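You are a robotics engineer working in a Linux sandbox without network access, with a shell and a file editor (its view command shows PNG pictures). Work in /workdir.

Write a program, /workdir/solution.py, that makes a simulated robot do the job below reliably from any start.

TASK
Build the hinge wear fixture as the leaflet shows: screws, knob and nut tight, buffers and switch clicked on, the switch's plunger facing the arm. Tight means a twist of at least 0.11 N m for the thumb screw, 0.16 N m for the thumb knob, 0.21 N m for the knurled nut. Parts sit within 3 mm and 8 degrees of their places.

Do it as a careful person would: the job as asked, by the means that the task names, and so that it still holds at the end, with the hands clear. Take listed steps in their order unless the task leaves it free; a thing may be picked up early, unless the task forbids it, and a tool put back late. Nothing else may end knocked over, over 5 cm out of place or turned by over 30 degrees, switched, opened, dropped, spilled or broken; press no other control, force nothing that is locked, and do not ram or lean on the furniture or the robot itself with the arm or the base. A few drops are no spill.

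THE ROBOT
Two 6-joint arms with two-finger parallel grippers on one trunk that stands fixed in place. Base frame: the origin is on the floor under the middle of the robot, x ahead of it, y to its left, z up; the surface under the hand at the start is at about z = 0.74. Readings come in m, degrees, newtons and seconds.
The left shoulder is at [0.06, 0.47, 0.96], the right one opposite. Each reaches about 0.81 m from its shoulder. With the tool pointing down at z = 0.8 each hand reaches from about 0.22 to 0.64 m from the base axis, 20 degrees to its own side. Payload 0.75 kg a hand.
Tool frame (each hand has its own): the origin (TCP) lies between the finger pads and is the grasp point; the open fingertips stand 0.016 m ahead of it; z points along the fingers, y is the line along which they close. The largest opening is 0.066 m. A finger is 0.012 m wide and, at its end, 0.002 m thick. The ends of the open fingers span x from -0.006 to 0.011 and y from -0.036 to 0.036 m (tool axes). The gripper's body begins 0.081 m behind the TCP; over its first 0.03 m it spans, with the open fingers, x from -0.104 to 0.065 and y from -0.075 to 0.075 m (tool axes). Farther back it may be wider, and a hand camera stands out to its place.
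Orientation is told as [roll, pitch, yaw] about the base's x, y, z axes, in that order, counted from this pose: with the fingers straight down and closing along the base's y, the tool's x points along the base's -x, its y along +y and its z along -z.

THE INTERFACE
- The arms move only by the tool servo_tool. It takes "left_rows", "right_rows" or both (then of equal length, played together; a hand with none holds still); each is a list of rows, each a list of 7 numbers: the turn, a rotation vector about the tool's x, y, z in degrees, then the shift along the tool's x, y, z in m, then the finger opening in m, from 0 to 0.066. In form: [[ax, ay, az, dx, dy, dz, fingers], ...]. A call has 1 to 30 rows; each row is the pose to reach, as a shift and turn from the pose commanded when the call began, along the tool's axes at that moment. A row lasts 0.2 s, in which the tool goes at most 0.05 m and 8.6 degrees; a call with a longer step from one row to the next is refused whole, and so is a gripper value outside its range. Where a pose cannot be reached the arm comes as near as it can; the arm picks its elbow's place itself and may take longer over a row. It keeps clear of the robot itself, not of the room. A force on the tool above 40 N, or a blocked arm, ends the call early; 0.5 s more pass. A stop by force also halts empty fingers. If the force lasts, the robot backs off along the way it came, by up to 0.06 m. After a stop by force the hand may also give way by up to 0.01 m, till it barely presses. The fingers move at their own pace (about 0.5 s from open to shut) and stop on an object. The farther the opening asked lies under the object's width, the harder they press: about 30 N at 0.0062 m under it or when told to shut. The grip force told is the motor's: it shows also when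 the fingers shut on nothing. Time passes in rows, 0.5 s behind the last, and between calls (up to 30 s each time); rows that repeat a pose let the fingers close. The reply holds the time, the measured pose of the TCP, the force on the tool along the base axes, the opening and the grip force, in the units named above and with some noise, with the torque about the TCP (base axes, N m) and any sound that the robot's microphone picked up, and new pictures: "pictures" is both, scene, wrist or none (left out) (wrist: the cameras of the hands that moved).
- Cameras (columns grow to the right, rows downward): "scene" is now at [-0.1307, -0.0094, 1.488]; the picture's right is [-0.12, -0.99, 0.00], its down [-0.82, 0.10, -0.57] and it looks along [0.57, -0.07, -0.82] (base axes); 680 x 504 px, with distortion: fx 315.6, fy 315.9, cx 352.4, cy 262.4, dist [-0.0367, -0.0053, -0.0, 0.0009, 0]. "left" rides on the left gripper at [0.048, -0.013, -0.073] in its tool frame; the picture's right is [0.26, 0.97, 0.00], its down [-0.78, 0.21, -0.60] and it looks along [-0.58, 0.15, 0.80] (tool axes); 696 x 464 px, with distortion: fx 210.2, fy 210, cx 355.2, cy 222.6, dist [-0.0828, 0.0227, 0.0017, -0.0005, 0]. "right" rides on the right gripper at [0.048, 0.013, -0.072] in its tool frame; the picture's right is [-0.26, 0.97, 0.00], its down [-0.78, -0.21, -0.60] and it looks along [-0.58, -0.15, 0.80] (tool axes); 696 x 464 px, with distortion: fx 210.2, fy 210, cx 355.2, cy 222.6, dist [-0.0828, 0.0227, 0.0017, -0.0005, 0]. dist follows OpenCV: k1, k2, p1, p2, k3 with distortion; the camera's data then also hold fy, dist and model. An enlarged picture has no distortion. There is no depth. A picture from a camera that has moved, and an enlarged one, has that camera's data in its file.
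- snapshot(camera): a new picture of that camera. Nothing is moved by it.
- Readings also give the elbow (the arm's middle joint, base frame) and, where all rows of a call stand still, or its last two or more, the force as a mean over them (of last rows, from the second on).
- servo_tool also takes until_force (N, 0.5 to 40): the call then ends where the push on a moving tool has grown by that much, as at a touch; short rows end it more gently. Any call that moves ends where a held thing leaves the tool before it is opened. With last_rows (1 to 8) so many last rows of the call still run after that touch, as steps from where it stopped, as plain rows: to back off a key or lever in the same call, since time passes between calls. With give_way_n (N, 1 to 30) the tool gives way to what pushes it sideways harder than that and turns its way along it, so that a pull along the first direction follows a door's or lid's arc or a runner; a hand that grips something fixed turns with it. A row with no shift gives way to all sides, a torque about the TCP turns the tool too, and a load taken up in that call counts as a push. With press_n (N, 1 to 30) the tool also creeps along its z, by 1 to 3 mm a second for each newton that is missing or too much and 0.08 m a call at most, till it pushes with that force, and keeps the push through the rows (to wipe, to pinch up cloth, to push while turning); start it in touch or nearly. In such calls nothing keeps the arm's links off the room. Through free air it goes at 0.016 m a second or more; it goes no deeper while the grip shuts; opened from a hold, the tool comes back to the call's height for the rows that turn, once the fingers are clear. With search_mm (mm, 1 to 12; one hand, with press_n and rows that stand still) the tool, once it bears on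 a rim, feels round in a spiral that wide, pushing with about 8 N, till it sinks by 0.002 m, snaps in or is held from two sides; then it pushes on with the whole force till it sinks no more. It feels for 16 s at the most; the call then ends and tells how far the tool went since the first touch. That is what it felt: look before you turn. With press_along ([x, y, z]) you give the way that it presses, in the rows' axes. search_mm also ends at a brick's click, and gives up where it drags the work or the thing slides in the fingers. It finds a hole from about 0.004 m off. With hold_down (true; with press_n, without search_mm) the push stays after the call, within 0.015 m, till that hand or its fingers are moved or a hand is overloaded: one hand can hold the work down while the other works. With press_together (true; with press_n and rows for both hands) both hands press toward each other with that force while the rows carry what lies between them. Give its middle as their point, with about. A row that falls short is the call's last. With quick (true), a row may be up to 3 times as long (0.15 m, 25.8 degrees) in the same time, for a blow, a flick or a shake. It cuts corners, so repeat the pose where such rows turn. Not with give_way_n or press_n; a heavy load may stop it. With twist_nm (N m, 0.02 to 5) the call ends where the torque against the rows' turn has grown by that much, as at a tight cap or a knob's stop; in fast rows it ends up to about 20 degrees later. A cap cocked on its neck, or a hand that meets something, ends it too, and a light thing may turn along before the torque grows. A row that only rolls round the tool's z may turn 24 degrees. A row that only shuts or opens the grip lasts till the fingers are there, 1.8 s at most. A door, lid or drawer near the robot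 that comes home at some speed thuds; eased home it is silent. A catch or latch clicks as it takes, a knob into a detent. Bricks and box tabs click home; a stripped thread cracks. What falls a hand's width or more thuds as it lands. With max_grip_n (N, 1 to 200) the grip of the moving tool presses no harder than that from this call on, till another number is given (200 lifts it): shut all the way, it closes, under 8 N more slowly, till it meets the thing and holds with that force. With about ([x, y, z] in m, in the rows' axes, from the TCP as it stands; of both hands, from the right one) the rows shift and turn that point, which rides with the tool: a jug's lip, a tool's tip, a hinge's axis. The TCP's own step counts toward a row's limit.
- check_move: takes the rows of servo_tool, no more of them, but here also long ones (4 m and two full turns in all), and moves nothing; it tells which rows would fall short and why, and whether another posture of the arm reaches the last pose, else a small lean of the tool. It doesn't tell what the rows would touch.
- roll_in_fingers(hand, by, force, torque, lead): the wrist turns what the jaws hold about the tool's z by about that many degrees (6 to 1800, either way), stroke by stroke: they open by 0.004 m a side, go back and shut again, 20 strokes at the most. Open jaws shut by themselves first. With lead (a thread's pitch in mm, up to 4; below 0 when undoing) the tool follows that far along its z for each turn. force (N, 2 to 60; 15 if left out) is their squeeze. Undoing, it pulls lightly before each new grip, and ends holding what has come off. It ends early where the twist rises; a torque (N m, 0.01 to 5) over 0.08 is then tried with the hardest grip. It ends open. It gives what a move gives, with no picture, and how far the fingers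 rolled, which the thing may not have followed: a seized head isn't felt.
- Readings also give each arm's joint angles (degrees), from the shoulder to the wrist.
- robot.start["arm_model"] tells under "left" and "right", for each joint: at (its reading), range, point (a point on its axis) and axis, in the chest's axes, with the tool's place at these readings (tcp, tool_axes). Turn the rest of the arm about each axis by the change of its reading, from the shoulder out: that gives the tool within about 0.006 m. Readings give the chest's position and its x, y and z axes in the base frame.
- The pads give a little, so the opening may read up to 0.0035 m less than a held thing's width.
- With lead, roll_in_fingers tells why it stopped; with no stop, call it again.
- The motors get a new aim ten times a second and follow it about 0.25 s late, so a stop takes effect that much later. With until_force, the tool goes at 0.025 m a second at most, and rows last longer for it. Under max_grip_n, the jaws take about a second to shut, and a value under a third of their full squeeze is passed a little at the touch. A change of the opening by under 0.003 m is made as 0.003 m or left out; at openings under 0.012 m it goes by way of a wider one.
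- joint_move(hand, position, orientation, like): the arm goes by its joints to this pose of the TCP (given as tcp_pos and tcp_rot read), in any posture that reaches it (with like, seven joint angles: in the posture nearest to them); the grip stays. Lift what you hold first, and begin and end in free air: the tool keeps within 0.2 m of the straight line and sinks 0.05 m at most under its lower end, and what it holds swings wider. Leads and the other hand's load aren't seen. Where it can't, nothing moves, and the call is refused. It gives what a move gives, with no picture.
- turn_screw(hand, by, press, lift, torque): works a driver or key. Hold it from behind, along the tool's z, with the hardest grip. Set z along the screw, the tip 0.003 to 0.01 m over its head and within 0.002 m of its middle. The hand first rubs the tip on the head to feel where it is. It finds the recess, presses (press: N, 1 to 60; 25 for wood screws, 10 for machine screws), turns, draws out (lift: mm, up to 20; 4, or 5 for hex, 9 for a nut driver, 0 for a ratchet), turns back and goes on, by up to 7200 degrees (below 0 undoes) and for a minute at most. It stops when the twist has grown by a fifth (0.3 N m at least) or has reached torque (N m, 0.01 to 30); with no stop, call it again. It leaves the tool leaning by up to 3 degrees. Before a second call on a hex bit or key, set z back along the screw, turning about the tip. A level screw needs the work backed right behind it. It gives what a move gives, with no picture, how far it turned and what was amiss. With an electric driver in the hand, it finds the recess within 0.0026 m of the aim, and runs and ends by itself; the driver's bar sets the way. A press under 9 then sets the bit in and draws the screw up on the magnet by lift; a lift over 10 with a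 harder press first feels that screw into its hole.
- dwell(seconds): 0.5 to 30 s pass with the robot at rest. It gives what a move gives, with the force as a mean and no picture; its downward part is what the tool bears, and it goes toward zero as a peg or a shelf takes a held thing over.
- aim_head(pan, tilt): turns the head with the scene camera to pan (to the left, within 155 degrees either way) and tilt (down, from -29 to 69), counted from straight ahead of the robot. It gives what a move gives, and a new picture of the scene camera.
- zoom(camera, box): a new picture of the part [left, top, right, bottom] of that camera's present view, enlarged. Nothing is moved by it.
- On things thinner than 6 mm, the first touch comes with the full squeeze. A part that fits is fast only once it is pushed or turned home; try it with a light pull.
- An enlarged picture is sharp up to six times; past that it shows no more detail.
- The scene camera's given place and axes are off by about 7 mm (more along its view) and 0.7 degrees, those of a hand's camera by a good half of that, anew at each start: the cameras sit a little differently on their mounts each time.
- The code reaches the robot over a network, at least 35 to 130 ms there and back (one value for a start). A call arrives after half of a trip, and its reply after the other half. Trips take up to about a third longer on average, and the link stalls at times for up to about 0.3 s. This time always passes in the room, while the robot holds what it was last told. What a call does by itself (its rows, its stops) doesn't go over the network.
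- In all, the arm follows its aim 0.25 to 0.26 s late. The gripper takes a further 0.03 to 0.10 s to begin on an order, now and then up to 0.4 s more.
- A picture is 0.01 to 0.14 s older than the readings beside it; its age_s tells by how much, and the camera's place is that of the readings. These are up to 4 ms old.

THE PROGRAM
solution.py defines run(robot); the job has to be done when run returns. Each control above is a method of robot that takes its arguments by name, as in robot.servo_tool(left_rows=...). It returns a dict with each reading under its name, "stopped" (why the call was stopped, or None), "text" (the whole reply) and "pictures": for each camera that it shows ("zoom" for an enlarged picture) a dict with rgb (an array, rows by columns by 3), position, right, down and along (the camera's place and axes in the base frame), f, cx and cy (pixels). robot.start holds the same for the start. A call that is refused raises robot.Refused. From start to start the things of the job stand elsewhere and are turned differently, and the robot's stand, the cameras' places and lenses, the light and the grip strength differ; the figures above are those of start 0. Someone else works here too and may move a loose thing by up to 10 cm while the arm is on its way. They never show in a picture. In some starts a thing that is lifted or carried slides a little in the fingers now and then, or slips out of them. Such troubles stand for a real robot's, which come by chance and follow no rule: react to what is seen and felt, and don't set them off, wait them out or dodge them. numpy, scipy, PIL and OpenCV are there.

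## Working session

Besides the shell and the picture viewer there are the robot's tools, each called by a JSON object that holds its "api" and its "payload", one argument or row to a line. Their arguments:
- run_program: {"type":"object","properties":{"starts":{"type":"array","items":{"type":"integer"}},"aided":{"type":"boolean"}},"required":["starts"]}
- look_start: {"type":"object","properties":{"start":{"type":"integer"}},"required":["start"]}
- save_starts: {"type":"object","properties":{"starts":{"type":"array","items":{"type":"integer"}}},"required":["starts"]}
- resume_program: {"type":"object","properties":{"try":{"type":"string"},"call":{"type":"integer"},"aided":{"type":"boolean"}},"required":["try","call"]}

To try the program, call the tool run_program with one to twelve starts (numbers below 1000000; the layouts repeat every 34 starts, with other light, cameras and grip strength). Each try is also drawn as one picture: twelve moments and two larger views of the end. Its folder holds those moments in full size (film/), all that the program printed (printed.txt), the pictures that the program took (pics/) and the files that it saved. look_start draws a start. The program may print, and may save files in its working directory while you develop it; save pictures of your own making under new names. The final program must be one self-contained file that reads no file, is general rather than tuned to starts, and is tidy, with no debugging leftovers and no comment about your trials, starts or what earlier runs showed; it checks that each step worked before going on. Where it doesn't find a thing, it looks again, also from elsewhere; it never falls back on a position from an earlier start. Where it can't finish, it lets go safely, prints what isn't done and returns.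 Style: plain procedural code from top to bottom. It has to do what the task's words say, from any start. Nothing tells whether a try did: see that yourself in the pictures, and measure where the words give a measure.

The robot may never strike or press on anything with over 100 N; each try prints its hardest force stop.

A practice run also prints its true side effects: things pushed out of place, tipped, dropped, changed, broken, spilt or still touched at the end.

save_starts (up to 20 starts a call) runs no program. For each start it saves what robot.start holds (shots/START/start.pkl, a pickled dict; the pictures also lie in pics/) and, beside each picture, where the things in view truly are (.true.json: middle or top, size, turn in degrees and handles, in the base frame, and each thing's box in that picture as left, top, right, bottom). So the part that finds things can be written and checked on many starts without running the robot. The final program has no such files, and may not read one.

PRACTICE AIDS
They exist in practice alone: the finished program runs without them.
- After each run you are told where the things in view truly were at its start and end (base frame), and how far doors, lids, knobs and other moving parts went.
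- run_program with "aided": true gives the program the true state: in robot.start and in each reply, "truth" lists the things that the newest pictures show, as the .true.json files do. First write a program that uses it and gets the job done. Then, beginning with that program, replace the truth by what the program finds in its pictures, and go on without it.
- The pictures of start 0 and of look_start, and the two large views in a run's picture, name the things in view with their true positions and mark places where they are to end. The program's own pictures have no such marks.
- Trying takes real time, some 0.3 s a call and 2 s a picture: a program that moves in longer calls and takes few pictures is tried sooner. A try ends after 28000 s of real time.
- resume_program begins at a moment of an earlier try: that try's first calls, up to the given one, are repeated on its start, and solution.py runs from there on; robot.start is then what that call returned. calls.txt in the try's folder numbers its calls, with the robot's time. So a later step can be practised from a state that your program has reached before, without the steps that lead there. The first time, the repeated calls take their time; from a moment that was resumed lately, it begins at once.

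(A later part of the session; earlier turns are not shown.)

```bash
cd /workdir/src; cat p6_plan.py p7_survey.py
```

```text
# ------------------------------------------------------------------------------------- planning

MAP_SIZE = (1520, 740)
PAD = np.array([3.1, 0, 10])
FINGER_END = filled([-1.9, 8.1, 0, 1.7, 15.7], [-16.2, 16.3, 3.9, 18, -25], 5)
FINGER_ROOT = np.vstack([filled([-18, 19, 3, 20, -30], [-27, 27, 0, 28, -48], 10),
                         filled([-27, 27, 0, 28, -58], [-22, 22, 0, 28, -80], 12)])
GRIPPER_BODY = np.vstack([filled([*sides, z0], [*sides, z1], 18) for *sides, z0, z1 in (
    (-22, 22, -75, 75, -81, -110), (-104, -35, -26, 26, -85, -135), (30, 65, -28, 28, -68, -100),
    (-35, 35, -35, 35, -125, -230))])


def map_pixels(points):
    """Where points lie in the map of the table, which has a pixel for each mm."""
    return [760, 880] - np.asarray(points)[..., 1::-1]


def map_cells(points):
    pixels = np.clip(map_pixels(points), 0, np.array(MAP_SIZE) - 1).astype(int)
    return pixels[..., 1], pixels[..., 0]


def paint(image, pixels, value):
    return cv2.fillConvexPoly(image, cv2.convexHull(np.rint(pixels).astype(np.int32)), value)


def height_map(things):
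    heights = np.zeros(MAP_SIZE[::-1], np.float32)
    for points in sorted((moved(thing.T, piece.points) for thing in things for piece in thing.solids),
                         key=lambda points: points[:, 2].max()):
        paint(heights, map_pixels(points), round(points[:, 2].max()))
    return heights


def placed(*left_out):
    """The things whose places are known."""
    return [thing for thing in state.things.values()
            if thing.T is not None and not any(thing is other for other in left_out)]


def map_room(*left_out):
    """Maps, for each height, how far it is sideways to the nearest obstacle."""
    heights = np.maximum(height_map(placed(*left_out)), state.surroundings)
    state.levels = np.unique(heights)
    state.room = np.array([np.minimum(cv2.distanceTransform((heights < level).astype(np.uint8), cv2.DIST_L2, 3), 99)
                           for level in np.r_[state.levels, np.inf]], np.uint8)


def room(poses, points, margin=0.0):
    """The least sideways room that the points have in each of the poses, with a margin all round."""
    points = np.einsum("nij,kj->nki", poses[:, :3, :3], points, optimize=True) + poses[:, None, :3, 3]
    layers = np.searchsorted(state.levels, points[..., 2] - margin)
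    return state.room[(layers, *map_cells(points))].min(1) - float(margin)


def pair(points, opening):
    points = points + [0, opening / 2, 0]
    return np.vstack([points, points * [1, -1, 1]])


def gripper_room(tools, opening):
    return np.min([room(tools, pair(FINGER_END, opening)), room(tools, pair(FINGER_ROOT, opening), 2),
                   room(tools, GRIPPER_BODY, 7)], axis=0)


def crowding(free):
    return np.where(free < 1, np.inf, (np.maximum(14 - free, 0) / 6) ** 2)


def posture_costs(hand, tools, rise):
    """How awkward it is for the arm to be at the tool poses and to rise from them."""
    low, high = joints_for(hand, tools), joints_for(hand, shift(z=rise) @ tools)
    strain = np.maximum(45 - np.minimum(low[:, 2], high[:, 2]), 0) / 14
    strain = np.c_[strain, np.maximum(abs(low - [0, 0, 0, 0, 70, 0]) - [90, 90, 140, 40, 35, 130], 0) / 25]
    return np.where(comfortable(low) & comfortable(high), (strain ** 2).sum(1), np.inf)


def tool_costs(tools, opening, rise):
    """What it costs each hand to be at the tool poses; infinite where it cannot."""
    tilts = 180 - lean(tools)
    costs = np.full((2,) + tilts.shape, np.inf)
    level = (abs(tools[..., 2, 1]) < 0.1) & (tilts < 62)
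    for k, hand in enumerate(HANDS):
        costs[k][level] = posture_costs(hand, tools[level], rise) + (tilts[level] / 40) ** 2
    reached = np.isfinite(costs).any(0)
    if opening and reached.any():
        chunks = np.array_split(tools[reached], 1 + reached.sum() // 1000)
        costs[:, reached] += crowding(np.concatenate([gripper_room(chunk, opening) for chunk in chunks]))
    return costs


def grasps(thing):
    """The tool poses, in the thing's frame, that hold it without running into it, and how poorly each holds."""
    slant, spin, grip = grid(range(-165, 181, 15), thing.spins, range(len(thing.grips)))
    tools = shift(*thing.grips[grip].T) @ turn("z", spin) @ turn("y", 180 - slant) @ shift(*-PAD)
    points = np.vstack([pair(np.vstack([FINGER_END, FINGER_ROOT]), thing.width + 9), GRIPPER_BODY])
    planes = [piece.planes for piece in thing.solids]
    free = [all((moved(T, points) @ p[:, :3].T + p[:, 3]).max(1).min() > 4 for p in planes) for T in tools]
    end_on = np.maximum(abs(angle_between(tools[:, :3, :3] @ [-0.48, 0, 0.88], np.array([0, 0, 1.0])) - 90) - 55, 0)
    return tools[free], (5 * grip + (end_on / 10) ** 2 * (0.05 if thing.stands else 1))[free]


def opening_for(thing, spare):
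    return min(thing.width + spare, FULL_OPENING)


def holds(thing, poses, choices, opening, rise):
    """For each pose of the thing, hand and grasp: the least cost, and the tool pose that has it."""
    spins = turn("z", np.arange(0, 360, 15) if thing.round else [0])
    tools = poses[:, None, None] @ spins[:, None] @ choices
    costs = tool_costs(tools, opening, rise).transpose(1, 2, 0, 3)
    best = tools[np.arange(len(poses))[:, None, None], costs.argmin(1), np.arange(len(choices))]
    return costs.min(1).reshape(len(poses), -1), best.reshape(len(poses), -1, 4, 4)


def lying(thing):
    return shift(z=thing.width / 2) @ turn("y", 90) @ shift(z=-thing.middle[2])


def resting_places(thing):
    """Free places on the table to set the thing down in, and what each costs."""
    spots = shift(*grid(range(300, 700, 20), range(-600, 601, 20), 0))
    reach = np.min([length(spots[:, :2, 3] - SHOULDER[hand][:2], axis=1) for hand in HANDS], axis=0)
    spots = spots[(reach > 340) & (reach < 700) & (room(spots, np.array([[0, 0, 1.0]])) > 25 + min(thing.width, 40) / 2)]
    stands, yaws = thing.stands, turn("z", np.arange(0, 360, 30))
    attitudes = [np.eye(4)] * stands + list(yaws @ lying(thing)) * bool(not stands or lean(thing.T) > 120) \
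        if thing.round else yaws @ shift(*-thing.middle[:2])
    places = spots[:, None] @ np.array(attitudes)
    flat, foot = places.reshape(-1, 4, 4), thing.cloud
    points = np.einsum("nij,kj->nki", flat[:, :3, :3], foot) + flat[:, None, :3, 3]
    free = np.minimum(state.room[1], state.spare)[map_cells(points)].min(1)
    costs = crowding(free - 15.0).reshape(places.shape[:2])
    costs += 2 * (lean(places) > 45) + length(spots[:, None, :2, 3] - thing.T[:2, 3], axis=2) / 300
    usable = np.flatnonzero(np.isfinite(costs).any(1))
    if not len(usable):
        raise Trouble("there is no room on the table")
    xy = spots[usable, :2, 3]
    chosen = [np.argmin(length(xy - [400, 0], axis=1))]
    for _ in range(35):
        chosen.append(np.argmax(length(xy[:, None] - xy[chosen], axis=2).min(1) / (250 + abs(xy[:, 1]))))
    chosen = np.unique(usable[chosen])
    usable = np.isfinite(costs[chosen])
    return places[chosen][usable], costs[chosen][usable]


def route(thing, seat, rise, aside):
    """The first move of the cheapest way to bring the thing to the seat, if need be by way of the table.

    With aside, the move has to end on the table.
    """
    map_room(thing)
    choices, flaws = grasps(thing)
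    ends = np.array([seat, seat @ shift(z=thing.height) @ turn("y", 180)][:1 + thing.even])
    first, first_tools = holds(thing, thing.T[None], choices, opening_for(thing, 10), 45)
    last, last_tools = holds(thing, ends, choices, 0 if aside else opening_for(thing, 6), rise)
    first, last = first[0], last + np.tile(flaws, 2)
    places, costs, tools, to_go = ends, last, last_tools, np.zeros(len(ends))
    if aside or (first + last).min() > 6:
        spots, extra = resting_places(thing)
        more, more_tools = holds(thing, spots, choices, opening_for(thing, 10), 45)
        places, costs, tools = np.vstack([ends, spots]), np.vstack([last, more]), np.vstack([last_tools, more_tools])
        to_go = np.r_[to_go, (100 if aside else np.inf) + extra]
        for _ in range(3):
            onward = (more + (costs + to_go[:, None]).min(0)).min(1)
            to_go[len(ends):] = np.minimum(to_go[len(ends):], onward + extra + 6)
        to_go[:len(ends)] = np.inf if aside else 0
    total = first + costs + to_go[:, None]
    place, grasp = np.unravel_index(total.argmin(), total.shape)
    if not np.isfinite(total.min()):
        raise Trouble(f"there is no way to take the {thing.name} to its place")
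    say("route", thing.name, HANDS[grasp // len(choices)], "final" if place < len(ends) else places[place][:3, 3], "tilt", (180 - lean(first_tools[0, grasp])).round(), (180 - lean(tools[place, grasp])).round(), "grip", moved(choices[grasp % len(choices)], PAD), "costs", np.array([first[grasp], costs[place, grasp], to_go[place]])) #D
    return Record(hand=HANDS[grasp // len(choices)], pick=first_tools[0, grasp], put=tools[place, grasp],
                  place=places[place], final=place < len(ends))


def cheapest(tools, costs):
    """The hand and the tool pose with the least cost."""
    if not np.isfinite(costs.min()):
        raise Trouble("neither hand has the reach and the room")
    hand, k = np.unravel_index(costs.argmin(), costs.shape)
    return HANDS[hand], tools[k]


def go_to(hand, goal):
    """Moves to the joint readings through free air."""
    arm = state.arms[hand]
    map_room(arm.held)
    paths = []
    for start_lift, end_lift, drawn_in in zip(*grid((0, 6, 12, 20), (0, 6, 12, 20), (0, 1))):
        a, b = arm.q - [0, start_lift, 0, 0, 0, 0], goal - [0, end_lift, 0, 0, 0, 0]
        middle = (a + b) / 2
        middle[1:3] = np.array([-5, 95]) if drawn_in else middle[1:3]
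        path = np.array([arm.q, a, middle, b, goal])
        tools = true_tool(hand, np.linspace(path[:-1], path[1:], 9).reshape(-1, 6))
        low = shift(z=-12) @ tools
        free = gripper_room(low, arm.gap)
        if arm.held:
            free = np.minimum(free, room(low @ arm.grip, arm.held.cloud))
        steps = length(np.diff(tools[:, :3, 3].reshape(9, 4, 3), axis=0), axis=2)
        danger = (np.maximum(25 - free, 0) / 8) ** 2
        paths.append(((danger.reshape(9, 4)[1:] * (steps + 1)).sum() + steps.sum() + 3 * (start_lift + end_lift), path))
    path = min(paths, key=lambda entry: entry[0])[1]
    travel(hand, [q for q, before in zip(path[1:], path) if length(q - before) > 0] or [goal], 0.7)


def park(*hands):
    for hand in hands:
        if length(state.arms[hand].q - parking(hand)) > 5:
            go_to(hand, parking(hand))


def bring_over(hand, T):
    """Parks the other hand and takes this one to the tool pose."""
    park(*set(HANDS) - {hand})
    goal = joints_for(hand, T)
    if np.isnan(goal).any():
        raise Trouble("a place is out of reach")
    go_to(hand, goal)


# --------------------------------------------------------------------------------------- survey

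# Colours against that of the table, as logarithms: brightness, red over green, blue over both.
COLOURS = {"table": (0, 0, 0), "shade": (-0.45, 0.01, -0.02), "grey": (0, -0.06, 0.17), "black": (-1, -0.07, 0.18),
           "navy": (-0.4, -0.28, 0.56), "blue": (-0.4, -0.48, 0.9), "green": (-0.6, -0.6, 0.03),
           "brass": (-0.1, 0.05, -0.34), "yellow": (-0.3, 0.11, -0.92), "gold": (-0.25, 0.17, -0.59),
           "wood": (-0.45, 0.22, -0.31), "copper": (-0.6, 0.44, -0.53), "orange": (-0.55, 0.52, -0.85),
           "red": (-0.8, 0.95, -0.47), "purple": (-0.45, 0.42, 0.6), "white": (0.28, -0.02, 0.06)}
COLOUR_NUMBERS = {name: number for number, name in enumerate(COLOURS)}
TAKEN = -1
LEAFLET_HEIGHT = 280
SADDLE_HEIGHT = 16


def top_view(lens, camera):
    """Enlarged pictures of the table, joined to one as from straight above with a pixel for each mm."""
    eye, size = lens.T[:3, 3], np.array(lens.rgb.shape[1::-1])
    above = Record(T=shift(*eye) @ turn("z", -90) @ turn("x", 180), f=eye[2], centre=map_pixels(eye))
    pixels = project(lens, box(150, 880, -760, 760, 0, 0))
    low, high = np.maximum(pixels.min(0), 0), np.minimum(pixels.max(0), size)
    tile = (high - low) / [4, 2] + 8
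    total, weights = 0, 1e-6
    for corner in np.transpose(grid(np.linspace(low[0], high[0] - tile[0], 4), (low[1], high[1] - tile[1]))):
        view = zoomed(camera, np.r_[corner, corner + tile], lens.T)
        rays = np.array([[1, 0, -view.centre[0]], [0, 1, -view.centre[1]], [0, 0, view.f]])
        H = [[above.f, 0, above.centre[0]], [0, above.f, above.centre[1]], [0, 0, 1]] \
            @ (inverse(above.T) @ view.T)[:3, :3] @ rays
        rows, columns = (np.minimum(np.arange(n), np.arange(n)[::-1]) for n in view.rgb.shape[:2])
        weight = cv2.warpPerspective(np.minimum.outer(rows, columns).astype(np.float32), H, MAP_SIZE)[..., None]
        total = total + weight * cv2.warpPerspective(view.rgb, H, MAP_SIZE, flags=cv2.INTER_CUBIC)
        weights = weights + weight
    return make_view((total / weights).astype(np.uint8), above.T, above.f, above.centre)


def colour_numbers(view):
    """The nearest known colour for each pixel of a top view; off the table, the pixels count as taken."""
    colours = np.log(view.soft + 8) @ np.array([[1 / 3, 1, -0.5], [1 / 3, -1, -0.5], [1 / 3, 0, 1]], np.float32)
    small, lit = colours[::4, ::4], view.layers[::4, ::4, 0] > 60
    table = np.median(small[40:130, 40:340][lit[40:130, 40:340]], axis=0)
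    for tolerance in (2.5, 1.5, 1):
        bare = length((small - table) / [0.14, 0.025, 0.04], axis=2)[..., None] < tolerance
        sums = sum(cv2.GaussianBlur(np.dstack([small * bare, bare]), (0, 0), s) * k for s, k in ((8, 1), (40, 0.05)))
        table = sums[..., :3] / (sums[..., 3:] + 1e-9)
    colours = (colours - cv2.resize(table, MAP_SIZE)) * np.float32([0.25, 1.4, 1])
    known = np.float32(list(COLOURS.values())) * np.float32([0.25, 1.4, 1])
    numbers = (2 * colours @ known.T - (known ** 2).sum(1)).argmax(2).astype(np.int8)
    numbers[numbers == COLOUR_NUMBERS["white"]] = COLOUR_NUMBERS["grey"]
    bare = max(patches(length(colours, axis=2) < 0.06, 15), key=cv2.contourArea)
    numbers[paint(np.zeros(numbers.shape, np.uint8), bare, 1) == 0] = TAKEN
    return numbers


def coloured(numbers, colours):
    return np.isin(numbers, [COLOUR_NUMBERS[colour] for colour in colours.split("/")])


def patches(mask, width):
    """The outlines of the mask's areas that are wider than the width, holes counted in."""
    def outlines(image):
        return cv2.findContours(image, cv2.RETR_EXTERNAL, cv2.CHAIN_APPROX_SIMPLE)[0]

    whole = cv2.drawContours(np.zeros(mask.shape, np.uint8), outlines(mask.astype(np.uint8)), -1, 1, cv2.FILLED)
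    kernel = cv2.getStructuringElement(cv2.MORPH_ELLIPSE, (width, width))
    return [points[:, 0] for points in outlines(cv2.morphologyEx(whole, cv2.MORPH_OPEN, kernel))]


def sketch(view, thing, T):
    """The thing's silhouette, with 1 for its main colour and 2 for the other, and where that begins in the view."""
    pieces = sorted(thing.solids, key=lambda piece: moved(T, piece.middle)[2])
    pixels = [project(view, moved(T, piece.points)) for piece in pieces]
    low = np.floor(np.vstack(pixels).min(0)).astype(int) - 5
    image = np.zeros((np.ceil(np.vstack(pixels).max(0)).astype(int) + 6 - low)[::-1], np.uint8)
    for piece, points in zip(pieces, pixels):
        paint(image, points - low, 1 if piece is thing.solids[0] else len(thing.colours))
    return image, low


def window(low, shape):
    return np.ix_(*(np.clip(np.arange(a, a + n), 0, most - 1) for a, n, most in zip(low[::-1], shape, MAP_SIZE[::-1])))


def likeness(view, thing, T, reach):
    """How well the colours of a top view match the thing near the pose, and the pose that matches best."""
    image, low = sketch(view, thing, T)
    numbers = view.numbers[window(low - reach, np.add(image.shape, 2 * reach))]
    main, other, bare = (np.float32(coloured(numbers, c)) for c in (thing.colours[0], thing.colours[-1], "table"))
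    kernel = np.ones((3, 3))
    core = cv2.erode(np.uint8(image == 1), kernel)
    rim = (cv2.dilate(image, kernel, iterations=4) > 0) & (cv2.dilate(image, kernel) == 0)
    scores = sum(cv2.matchTemplate(seen, np.float32(where), cv2.TM_CCORR)
                 for seen, where in ((main - bare / 2, core), (other - bare / 4, image == 2), (-main, rim)))
    row, column = np.unravel_index(scores.argmax(), scores.shape)
    scale = 1 - moved(T, thing.middle)[2] / view.f
    return scores.max() / (core.sum() + np.sum(image == 2)), shift((reach - row) * scale, (reach - column) * scale) @ T


def take_out(view, thing):
    """Marks the pixels that the thing accounts for."""
    image, low = sketch(view, thing, thing.T)
    area = window(low, image.shape)
    numbers = view.numbers[area]
    for k, colour in enumerate(thing.colours):
        near = cv2.dilate(np.uint8(image == k + 1), np.ones((5, 5))) > 0
        numbers[near & (coloured(numbers, colour) | (k > 0) | (thing.width > 0))] = TAKEN
    view.numbers[area] = numbers


def rested(view, thing, T):
    """The pose, moved along the line of sight till the thing rests on what is under it."""
    eye, points = view.T[:3, 3], np.vstack([corners(thing.solids), thing.middle * [1, 1, 0]])
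    for _ in range(2):
        at, ray = moved(T, points), eye - moved(T, thing.middle)
        T = shift(*ray / ray[2] * (view.ground[map_cells(at)] - at[:, 2]).max()) @ T
    return T


def attitudes(thing):
    """The ways in which the thing may lie, and how unlikely each is."""
    if not thing.round:
        rolls = (0, 90, 180, 270) if thing.name == "switch" else (0,)
        yaws, rolls = grid(range(0, 360, 10 if thing.name == "switch" else 4), rolls)
        return turn("z", yaws) @ turn("x", rolls), 0.1 * (rolls > 0)
    yaws, tilts = grid(range(0, 360, 15), range(0, 91 if thing.even else 181, 15))
    yaws, tilts = (angles[((yaws == 0) | (tilts % 180 > 0)) & (thing.stands | (tilts > 40))] for angles in (yaws, tilts))
    return turn("z", yaws) @ turn("y", tilts), 0.11 * (tilts % 90 > 0) + 0.05 * (tilts != 90 * (not thing.stands))


def find(view, thing):
    """Looks for the thing all over a top view; gives its likely poses, the best one first."""
    main = np.float32(coloured(view.numbers, thing.colours[0]))
    size = np.sqrt(np.prod(np.sort(np.ptp(thing.solids[0].points, axis=0))[1:]))
    density = cv2.blur(cv2.blur(main, (int(size * 0.7),) * 2), (int(size * 0.5),) * 2)
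    if "washer" in thing.name:
        density *= 1 + cv2.dilate(np.uint8(view.ground == SADDLE_HEIGHT), np.ones((31, 31)))
    turns, doubts = attitudes(thing)
    found = []
    for _ in range(4):
        row, column = np.unravel_index(density.argmax(), density.shape)
        if density[row, column] < 0.15 or any(entry[0] > 1.75 for entry in found):
            break
        cv2.circle(density, (int(column), int(row)), int(size), 0, cv2.FILLED)
        starts = shift(880 - row, 760 - column) @ turns @ shift(*-thing.solids[0].middle)
        matches = [likeness(view, thing, rested(view, thing, T), int(0.35 * size + 6) + 60 * (thing.name == "door arm"))
                   for T in starts]
        scores = np.array([score for score, _ in matches]) - doubts
        if scores.max() < 0.2:
            continue
        scores += thing.round * (lean(turns) % 180 < 1)
        for _ in range(12 if thing.round else 4):
            k = scores.argmax()
            T, tip = rested(view, thing, matches[k][1]), 5 if doubts[k] > 0.1 else 0.1
            errors = freedom(moved(T, thing.middle), (tip, tip, 4), (4, 4, 4))
            edges = fit(view, thing.shape, T, errors, 10, (3, 2, 1.5, 1, 0.7, 0.5))
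            on_saddle = "washer" in thing.name and abs(T[2, 3] - SADDLE_HEIGHT) < 1 and doubts[k] == 0
            found.append((likeness(view, thing, edges.T, 1)[0] + edges.support - doubts[k] + on_saddle / 2,
                          rested(view, thing, tidied(thing, edges.T))))
            found[-1] += (likeness(view, thing, edges.T, 1)[0], edges.support) #D
            scores[differences(thing, turns, turns[k]) < 20] = -1
    found.sort(key=lambda entry: -entry[0])
    state.scores = np.array([(f[0], f[2], f[3], lean(f[1])) for f in found]) #D
    found = [f[:2] for f in found] #D
    return [T for score, T in found if score > max(0.9, found[0][0] - 0.25)]


def differences(thing, poses, T):
    """By how many degrees the thing lies otherwise in the poses than in T."""
    return np.max([angle_between(poses[..., :3, k], T[:3, k]) for k in ((2,) if thing.round else (0, 2))], axis=0)


def note_surroundings(view):
    """Notes the table's edges, and the leaflet and whatever else stands at the back as tall obstacles."""
    state.surroundings = np.zeros(MAP_SIZE[::-1], np.float32)
    for points in patches(np.pad(view.numbers > COLOUR_NUMBERS["shade"], ((1, 0), (0, 0)), constant_values=True), 61):
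        if points[:, 1].min() < 5:
            paint(state.surroundings, points, LEAFLET_HEIGHT)
    state.surroundings = cv2.dilate(state.surroundings, np.ones((11, 11)))


def read_table(view, whole):
    """Finds the things that have no known place in a top view; in one of the whole table, the fixture too."""
    state.report = [] #D
    view.numbers, view.ground = colour_numbers(view), np.zeros(MAP_SIZE[::-1], np.float32)
    if whole:
        state.spare = cv2.distanceTransform(np.uint8(view.numbers != TAKEN), cv2.DIST_L2, 3)
    for thing in sorted(state.things.values(), key=lambda thing: thing.base is None and thing is not state.fixture):
        if thing is state.fixture and whole:
            poses = find(view, thing)
            if not poses:
                raise Trouble("the fixture is not to be seen")
            thing.T = poses[0] if thing.T is None else thing.T
            move_fixture(poses[0])
        elif thing.T is None:
            thing.guesses = find(view, thing)
            if not thing.guesses:
                continue
            thing.T = thing.guesses[0]
        state.report.append((thing.name, state.scores)) #D
        take_out(view, thing)
        view.blockers.append((thing.shape, thing.T, 1.0))
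        if not thing.width:
            view.ground = np.maximum(view.ground, cv2.erode(height_map([thing]), np.ones((5, 5))))
        if thing is state.fixture:
            if whole:
                note_surroundings(view)
            view.numbers[state.surroundings > 0] = TAKEN


def scene_view():
    park(*HANDS)
    picture = state.robot.aim_head(pan=0, tilt=55)["pictures"]["scene"]
    T = state.scene_error @ told_pose(picture)
    return top_view(make_view(picture["rgb"], T, picture["f"], (picture["cx"], picture["cy"])), "scene")


def survey():
    """Finds the fixture and all loose things anew."""
    view = scene_view()
    for thing in placed(state.fixture):
        thing.T = thing.T if thing.base else None
    read_table(view, True)
    show_table(view) #D


def look_for(thing):
    """Looks for a thing that the head's camera has missed, from above with the hands' cameras."""
    for hand, x, y in product(HANDS, (420, 560), (80, 330)):
        if thing.T is None:
            lens = state.arms[hand].lens
            eye = np.array([x, y * np.sign(SHOULDER[hand][1]), 340])
            T = tool_poses(heading(eye - SHOULDER[hand]), 30, 180)
            bring_over(hand, shift(*eye - moved(T, state.arms[hand].mount[:3, 3])) @ T)
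            lens.T = camera_pose(hand)
            view = top_view(lens, hand)
            read_table(view, False)
            show_table(view) #D
    if thing.T is None:
        raise Trouble(f"the {thing.name} is nowhere to be seen")
```

```bash
cd /workdir/src; cat p8_handle.py
```

```text
# ------------------------------------------------------------------------------------- handling

def centre(thing):
    return moved(thing.T, thing.middle)


def tidied(thing, T):
    """The pose with an even thing's top up, a nearly upright one upright, and a round one's y axis level."""
    if thing.even and lean(T) > 90:
        T = T @ shift(z=thing.height) @ turn("y", 180)
    if min(lean(T), 180 - lean(T)) < 6:
        middle = moved(T, thing.middle)
        T = shift(*middle) @ aligning(T[:3, 2], np.array([0, 0, np.sign(T[2, 2])])) @ shift(*-middle) @ T
    elif thing.round:
        T = T @ turn("z", heading(T[2, :2]))
    return T


def move_fixture(T):
    change = T @ inverse(state.fixture.T)
    for thing in placed():
        if thing is state.fixture or thing.base:
            thing.T = change @ thing.T


def in_the_way(*left_out):
    """What may hide a thing from a camera, apart from the things left out."""
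    return [(thing.shape, thing.T, 1.0) for thing in placed(*left_out)] \
        + [(arm.held.shape, true_tool(hand) @ arm.grip, 1.5) for hand, arm in state.arms.items() if arm.held]


def pixels_per_mm(view, point):
    return view.f / length(point - view.T[:3, 3])


def spot(hand, thing, slack):
    """Finds a thing within slack of its place in the hand's camera, and tells how it has moved."""
    view = hand_view(hand, moved(thing.T, thing.cloud), 2 * slack + 4)
    view.blockers += in_the_way(thing)
    old, before = thing.T, centre(thing)

    def attempt(T, tip):
        middle = moved(T, thing.middle)
        return fit(view, thing.shape, T, freedom(middle, (tip, tip, 6), (slack, slack, 2)),
                   int(1.4 * slack * pixels_per_mm(view, middle)), (8, 6, 4, 3, 2, 1.5, 1))

    found = attempt(old, 0.5 if abs(wrapped(4 * lean(old))) < 12 else 5)
    others = thing.guesses[1:6] if found.support < 0.9 else []
    if found.support < 0.7 and thing.round and not thing.base:
        turns = attitudes(thing)[0]
        others += [shift(*before) @ R @ shift(*-thing.middle) for R in turns[::len(turns) // 40 | 1]]
    for T in others:
        other = attempt(T, 8)
        found = other if other.support > found.support + 0.05 else found
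    show("spot " + thing.name, view, found) #D
    if found.support < (0.45 if thing.base else 0.6):
        raise Trouble(f"the {thing.name} is not where it was")
    new = tidied(thing, found.T)
    swing = aligning(old[:3, 2], new[:3, 2]) if thing.round else pose((new @ inverse(old))[:3, :3], (0, 0, 0))
    change = shift(*moved(new, thing.middle)) @ swing @ shift(*-before)
    thing.T, thing.guesses = change @ old, []
    say("spot", centre(thing) - before, to_twist(swing)[:3], "at", centre(thing), lean(thing.T).round()) #D
    return change


def slide(hand, T, speed=0.3):
    """Moves along a straight line to the tool pose."""
    start = true_tool(hand)
    twist = to_twist(inverse(start) @ T)
    shares = np.linspace(0, 1, int(length(twist[3:]) / 12 + length(twist[:3]) / 8) + 2)[1:]
    goals = joints_for(hand, np.array([start @ from_twist(twist * share) for share in shares]))
    if np.isnan(goals).any():
        raise Trouble("a place is out of reach")
    travel(hand, goals, speed)


def miss(hand, T):
    """How far the held thing's foot, else the pads' middle, is from where the tool pose would have it."""
    point = state.arms[hand].grip[:3, 3] if state.arms[hand].held else PAD
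    return moved(true_tool(hand), point) - moved(T, point)


def settle(hand, T, tolerance):
    """Comes down on the tool pose, again and again with a better aim, till it is met. Gives that aim."""
    aim = T
    for attempt in range(5):
        if attempt:
            aim = shift(*np.clip(miss(hand, T), -3, 3) * [-0.5, -0.5, -0.3]) @ aim
            slide(hand, shift(z=7) @ aim, 0.2)
        slide(hand, aim, 0.1)
        say("settle", miss(hand, T)) #D
        if length(miss(hand, T) / [1, 1, 3]) < tolerance:
            break
    return aim


def lift(hand):
    """Rises straight up till the fingers and what they hold are clear."""
    arm, tool = state.arms[hand], true_tool(hand)
    map_room(arm.held)
    points = np.vstack([pair(FINGER_END, arm.gap)] + ([moved(arm.grip, arm.held.cloud)] if arm.held else []))
    heights = np.arange(25, 101, 5)
    rise = heights[np.argmax((room(shift(z=heights) @ tool, points) > 14) | (heights == 100))] + 12
    while rise > 0 and not joints_for(hand, shift(z=rise) @ tool)[2] > 18:
        rise -= 5
    slide(hand, shift(z=rise) @ tool)


def check_hold(hand):
    """Measures how the held thing sits in the fingers."""
    arm = state.arms[hand]
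    thing, tool = arm.held, true_tool(hand)
    if abs(arm.gap - thing.width + 1.5) > 3.5:
        raise Trouble(f"the {thing.name} is not in the fingers")
    T = tool @ arm.grip
    view = hand_view(hand, moved(T, thing.cloud), 12)
    pad = moved(tool, PAD)

    def attempt(pivot, slack):
        errors = np.vstack([freedom(pad, (0.5, slack, 1), (slack, 0.4, slack), tool),
                            freedom(T[:3, 3], (0, 0, 5 * (len(thing.spins) > 2)), 0, T)])
        start = tool @ shift(*PAD) @ turn("y", pivot) @ shift(*-PAD) @ arm.grip
        return fit(view, thing.shape, start, errors, int(2 * slack * pixels_per_mm(view, pad)), (6, 4, 3, 2, 1.5, 1))

    found = attempt(0, 1.5)
    if found.support < 0.85:
        slipped = best_fit([attempt(pivot, 5) for pivot in (0, -10, 10, -22, 22)])
        say("  slipped?", round(found.support, 2), round(slipped.support, 2)) #D
        found = slipped if slipped.support > found.support + 0.08 else found
    show("hold " + thing.name, view, found) #D
    if found.support < 0.4:
        raise Trouble(f"the {thing.name} sits badly in the fingers")
    say("hold", "gap", round(arm.gap, 1), "turn", to_twist(inverse(tool) @ found.T @ inverse(arm.grip))[:3], "shift", moved(inverse(tool) @ found.T, thing.grips[0]) - moved(arm.grip, thing.grips[0])) #D
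    arm.grip = inverse(tool) @ found.T


def pick(hand, thing, tool):
    """Takes the thing up with the tool pose, unless it turns out to lie otherwise than was thought."""
    arm = state.arms[hand]
    above = max(45, moved(thing.T, thing.cloud)[:, 2].max() - tool[2, 3] + 30)
    arm.opening = FULL_OPENING
    bring_over(hand, shift(z=above) @ tool)
    change = spot(hand, thing, 12)
    if length(to_twist(change)[:3]) > 10:
        return False
    map_room(thing)
    opening = opening_for(thing, 10 + np.clip(gripper_room(tool[None], opening_for(thing, 10))[0] - 3, 0, 8))
    tool = change @ tool
    slide(hand, shift(z=26) @ tool)
    tool = spot(hand, thing, 3) @ tool
    arm.opening = opening
    slide(hand, shift(z=18) @ tool, 0.1)
    settle(hand, tool, 1.4)
    if miss(hand, tool)[2] > 3.5:
        raise Trouble(f"the fingers do not get round the {thing.name}")
    grip = inverse(true_tool(hand)) @ thing.T
    arm.grip = shift(y=-moved(grip, thing.grips[0])[1]) @ grip
    arm.held, arm.taken_at, thing.T = thing, tool, None
    set_opening(hand, 0)
    lift(hand)
    check_hold(hand)
    return True


def holding_pose(hand, place, planned):
    """The tool pose near the planned one that brings the held thing to the place."""
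    arm = state.arms[hand]
    tools = place @ turn("z", np.arange(360.0) if arm.held.round else [0]) @ inverse(arm.grip)
    return tools[length(to_twist(inverse(planned) @ tools)[:, :3], axis=1).argmin()]


def let_go(hand):
    arm = state.arms[hand]
    thing, arm.held = arm.held, None
    thing.T = tidied(thing, true_tool(hand) @ arm.grip)
    set_opening(hand, opening_for(thing, 7))
    lift(hand)


def touch_down(hand, tool):
    """Lowers the hand to the tool pose or, if that comes first, till it meets something."""
    slide(hand, shift(z=12) @ tool)
    for height in (6, 2, -2):
        slide(hand, shift(z=height) @ tool, 0.1)
        if miss(hand, tool)[2] > height + 3:
            break
    say("touch down", miss(hand, tool)) #D


def put_down(hand, place, planned):
    thing = state.arms[hand].held
    bring_over(hand, shift(z=40) @ planned)
    check_hold(hand)
    touch_down(hand, holding_pose(hand, place, planned))
    let_go(hand)
    thing.T = shift(z=place[2, 3] - thing.T[2, 3]) @ thing.T


def fetch(thing, seat, rise, aside=False):
    """Gets the thing into a hand in a way that suits the seat; with aside, onto a free place of the table."""
    for _ in range(7):
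        look_for(thing)
        move = route(thing, seat, rise, aside)
        if pick(move.hand, thing, move.pick):
            if not move.final:
                put_down(move.hand, move.place, move.put)
            if move.final or aside:
                return move
    raise Trouble(f"the {thing.name} does not come to lie well")


def sight_base(hand, base, target):
    """Measures where the fixture, and on it the base, lie from the hand as it stands, most closely at the target."""
    fixture = state.fixture
    view = hand_view(hand, target + np.array(box(-80, 80, -80, 80, 20 - target[2], 10)), 0)
    view.blockers += in_the_way(fixture)
    found = fit(view, fixture.shape, fixture.T, freedom(target, (0.3, 0.3, 1), (2, 2, 2)), 20, (5, 3, 2, 1.5, 1))
    show("seat fixture", view, found) #D
    if found.support < 0.5:
        raise Trouble("the fixture is not where it was")
    say("fixture", moved(found.T @ inverse(fixture.T), target) - target, to_twist(found.T @ inverse(fixture.T))[:3]) #D
    target = moved(found.T @ inverse(fixture.T), target)
    move_fixture(found.T)
    view = hand_view(hand, target + np.array(box(-22, 22, -22, 22, -15, 5)), 0)
    view.blockers += in_the_way(base)
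    start = base.T if base is fixture else seat_of(base) @ turn("z", heading((inverse(seat_of(base)) @ base.T)[:3, 0]))
    errors = np.vstack([freedom(start[:3, 3], (0, 0, base.name == "door arm"), 0), freedom(target, 0, (0.7, 0.7, 1.2))])
    found = fit(view, base.shape, start, errors, 0, (12, 8, 6, 4, 3, 2, 1.5, 1))
    show("seat " + base.name, view, found) #D
    say("base", moved(found.T @ inverse(start), target) - target) #D
    if found.support > 0.5 and base is fixture:
        move_fixture(found.T)
    elif found.support > 0.5:
        base.T = found.T


def viewing_pose(hand, entry, target):
    """A tool pose over the entry from which the held thing does not hide the target."""
    arm = state.arms[hand]
    bearing, distance = grid(np.radians(range(0, 360, 30)), range(0, 61, 10))
    tools = shift(distance * np.cos(bearing), distance * np.sin(bearing), 14) @ entry
    costs = distance / 10 + np.minimum(posture_costs(hand, tools, 10) + crowding(gripper_room(tools, arm.gap)), 99)
    fingers = finger_shape(arm.gap) + finger_roots(arm.gap)
    for k, tool in enumerate(tools):
        eye, points = arm.mount[:3, 3], moved(inverse(tool), target + circle(7, 0)[::4])
        to_thing = inverse(arm.grip)
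        costs[k] += 10 * np.mean(hidden(fingers, eye, points, 1)
                                 | hidden(arm.held.shape, moved(to_thing, eye), moved(to_thing, points), 1))
    return tools[costs.argmin()]
```

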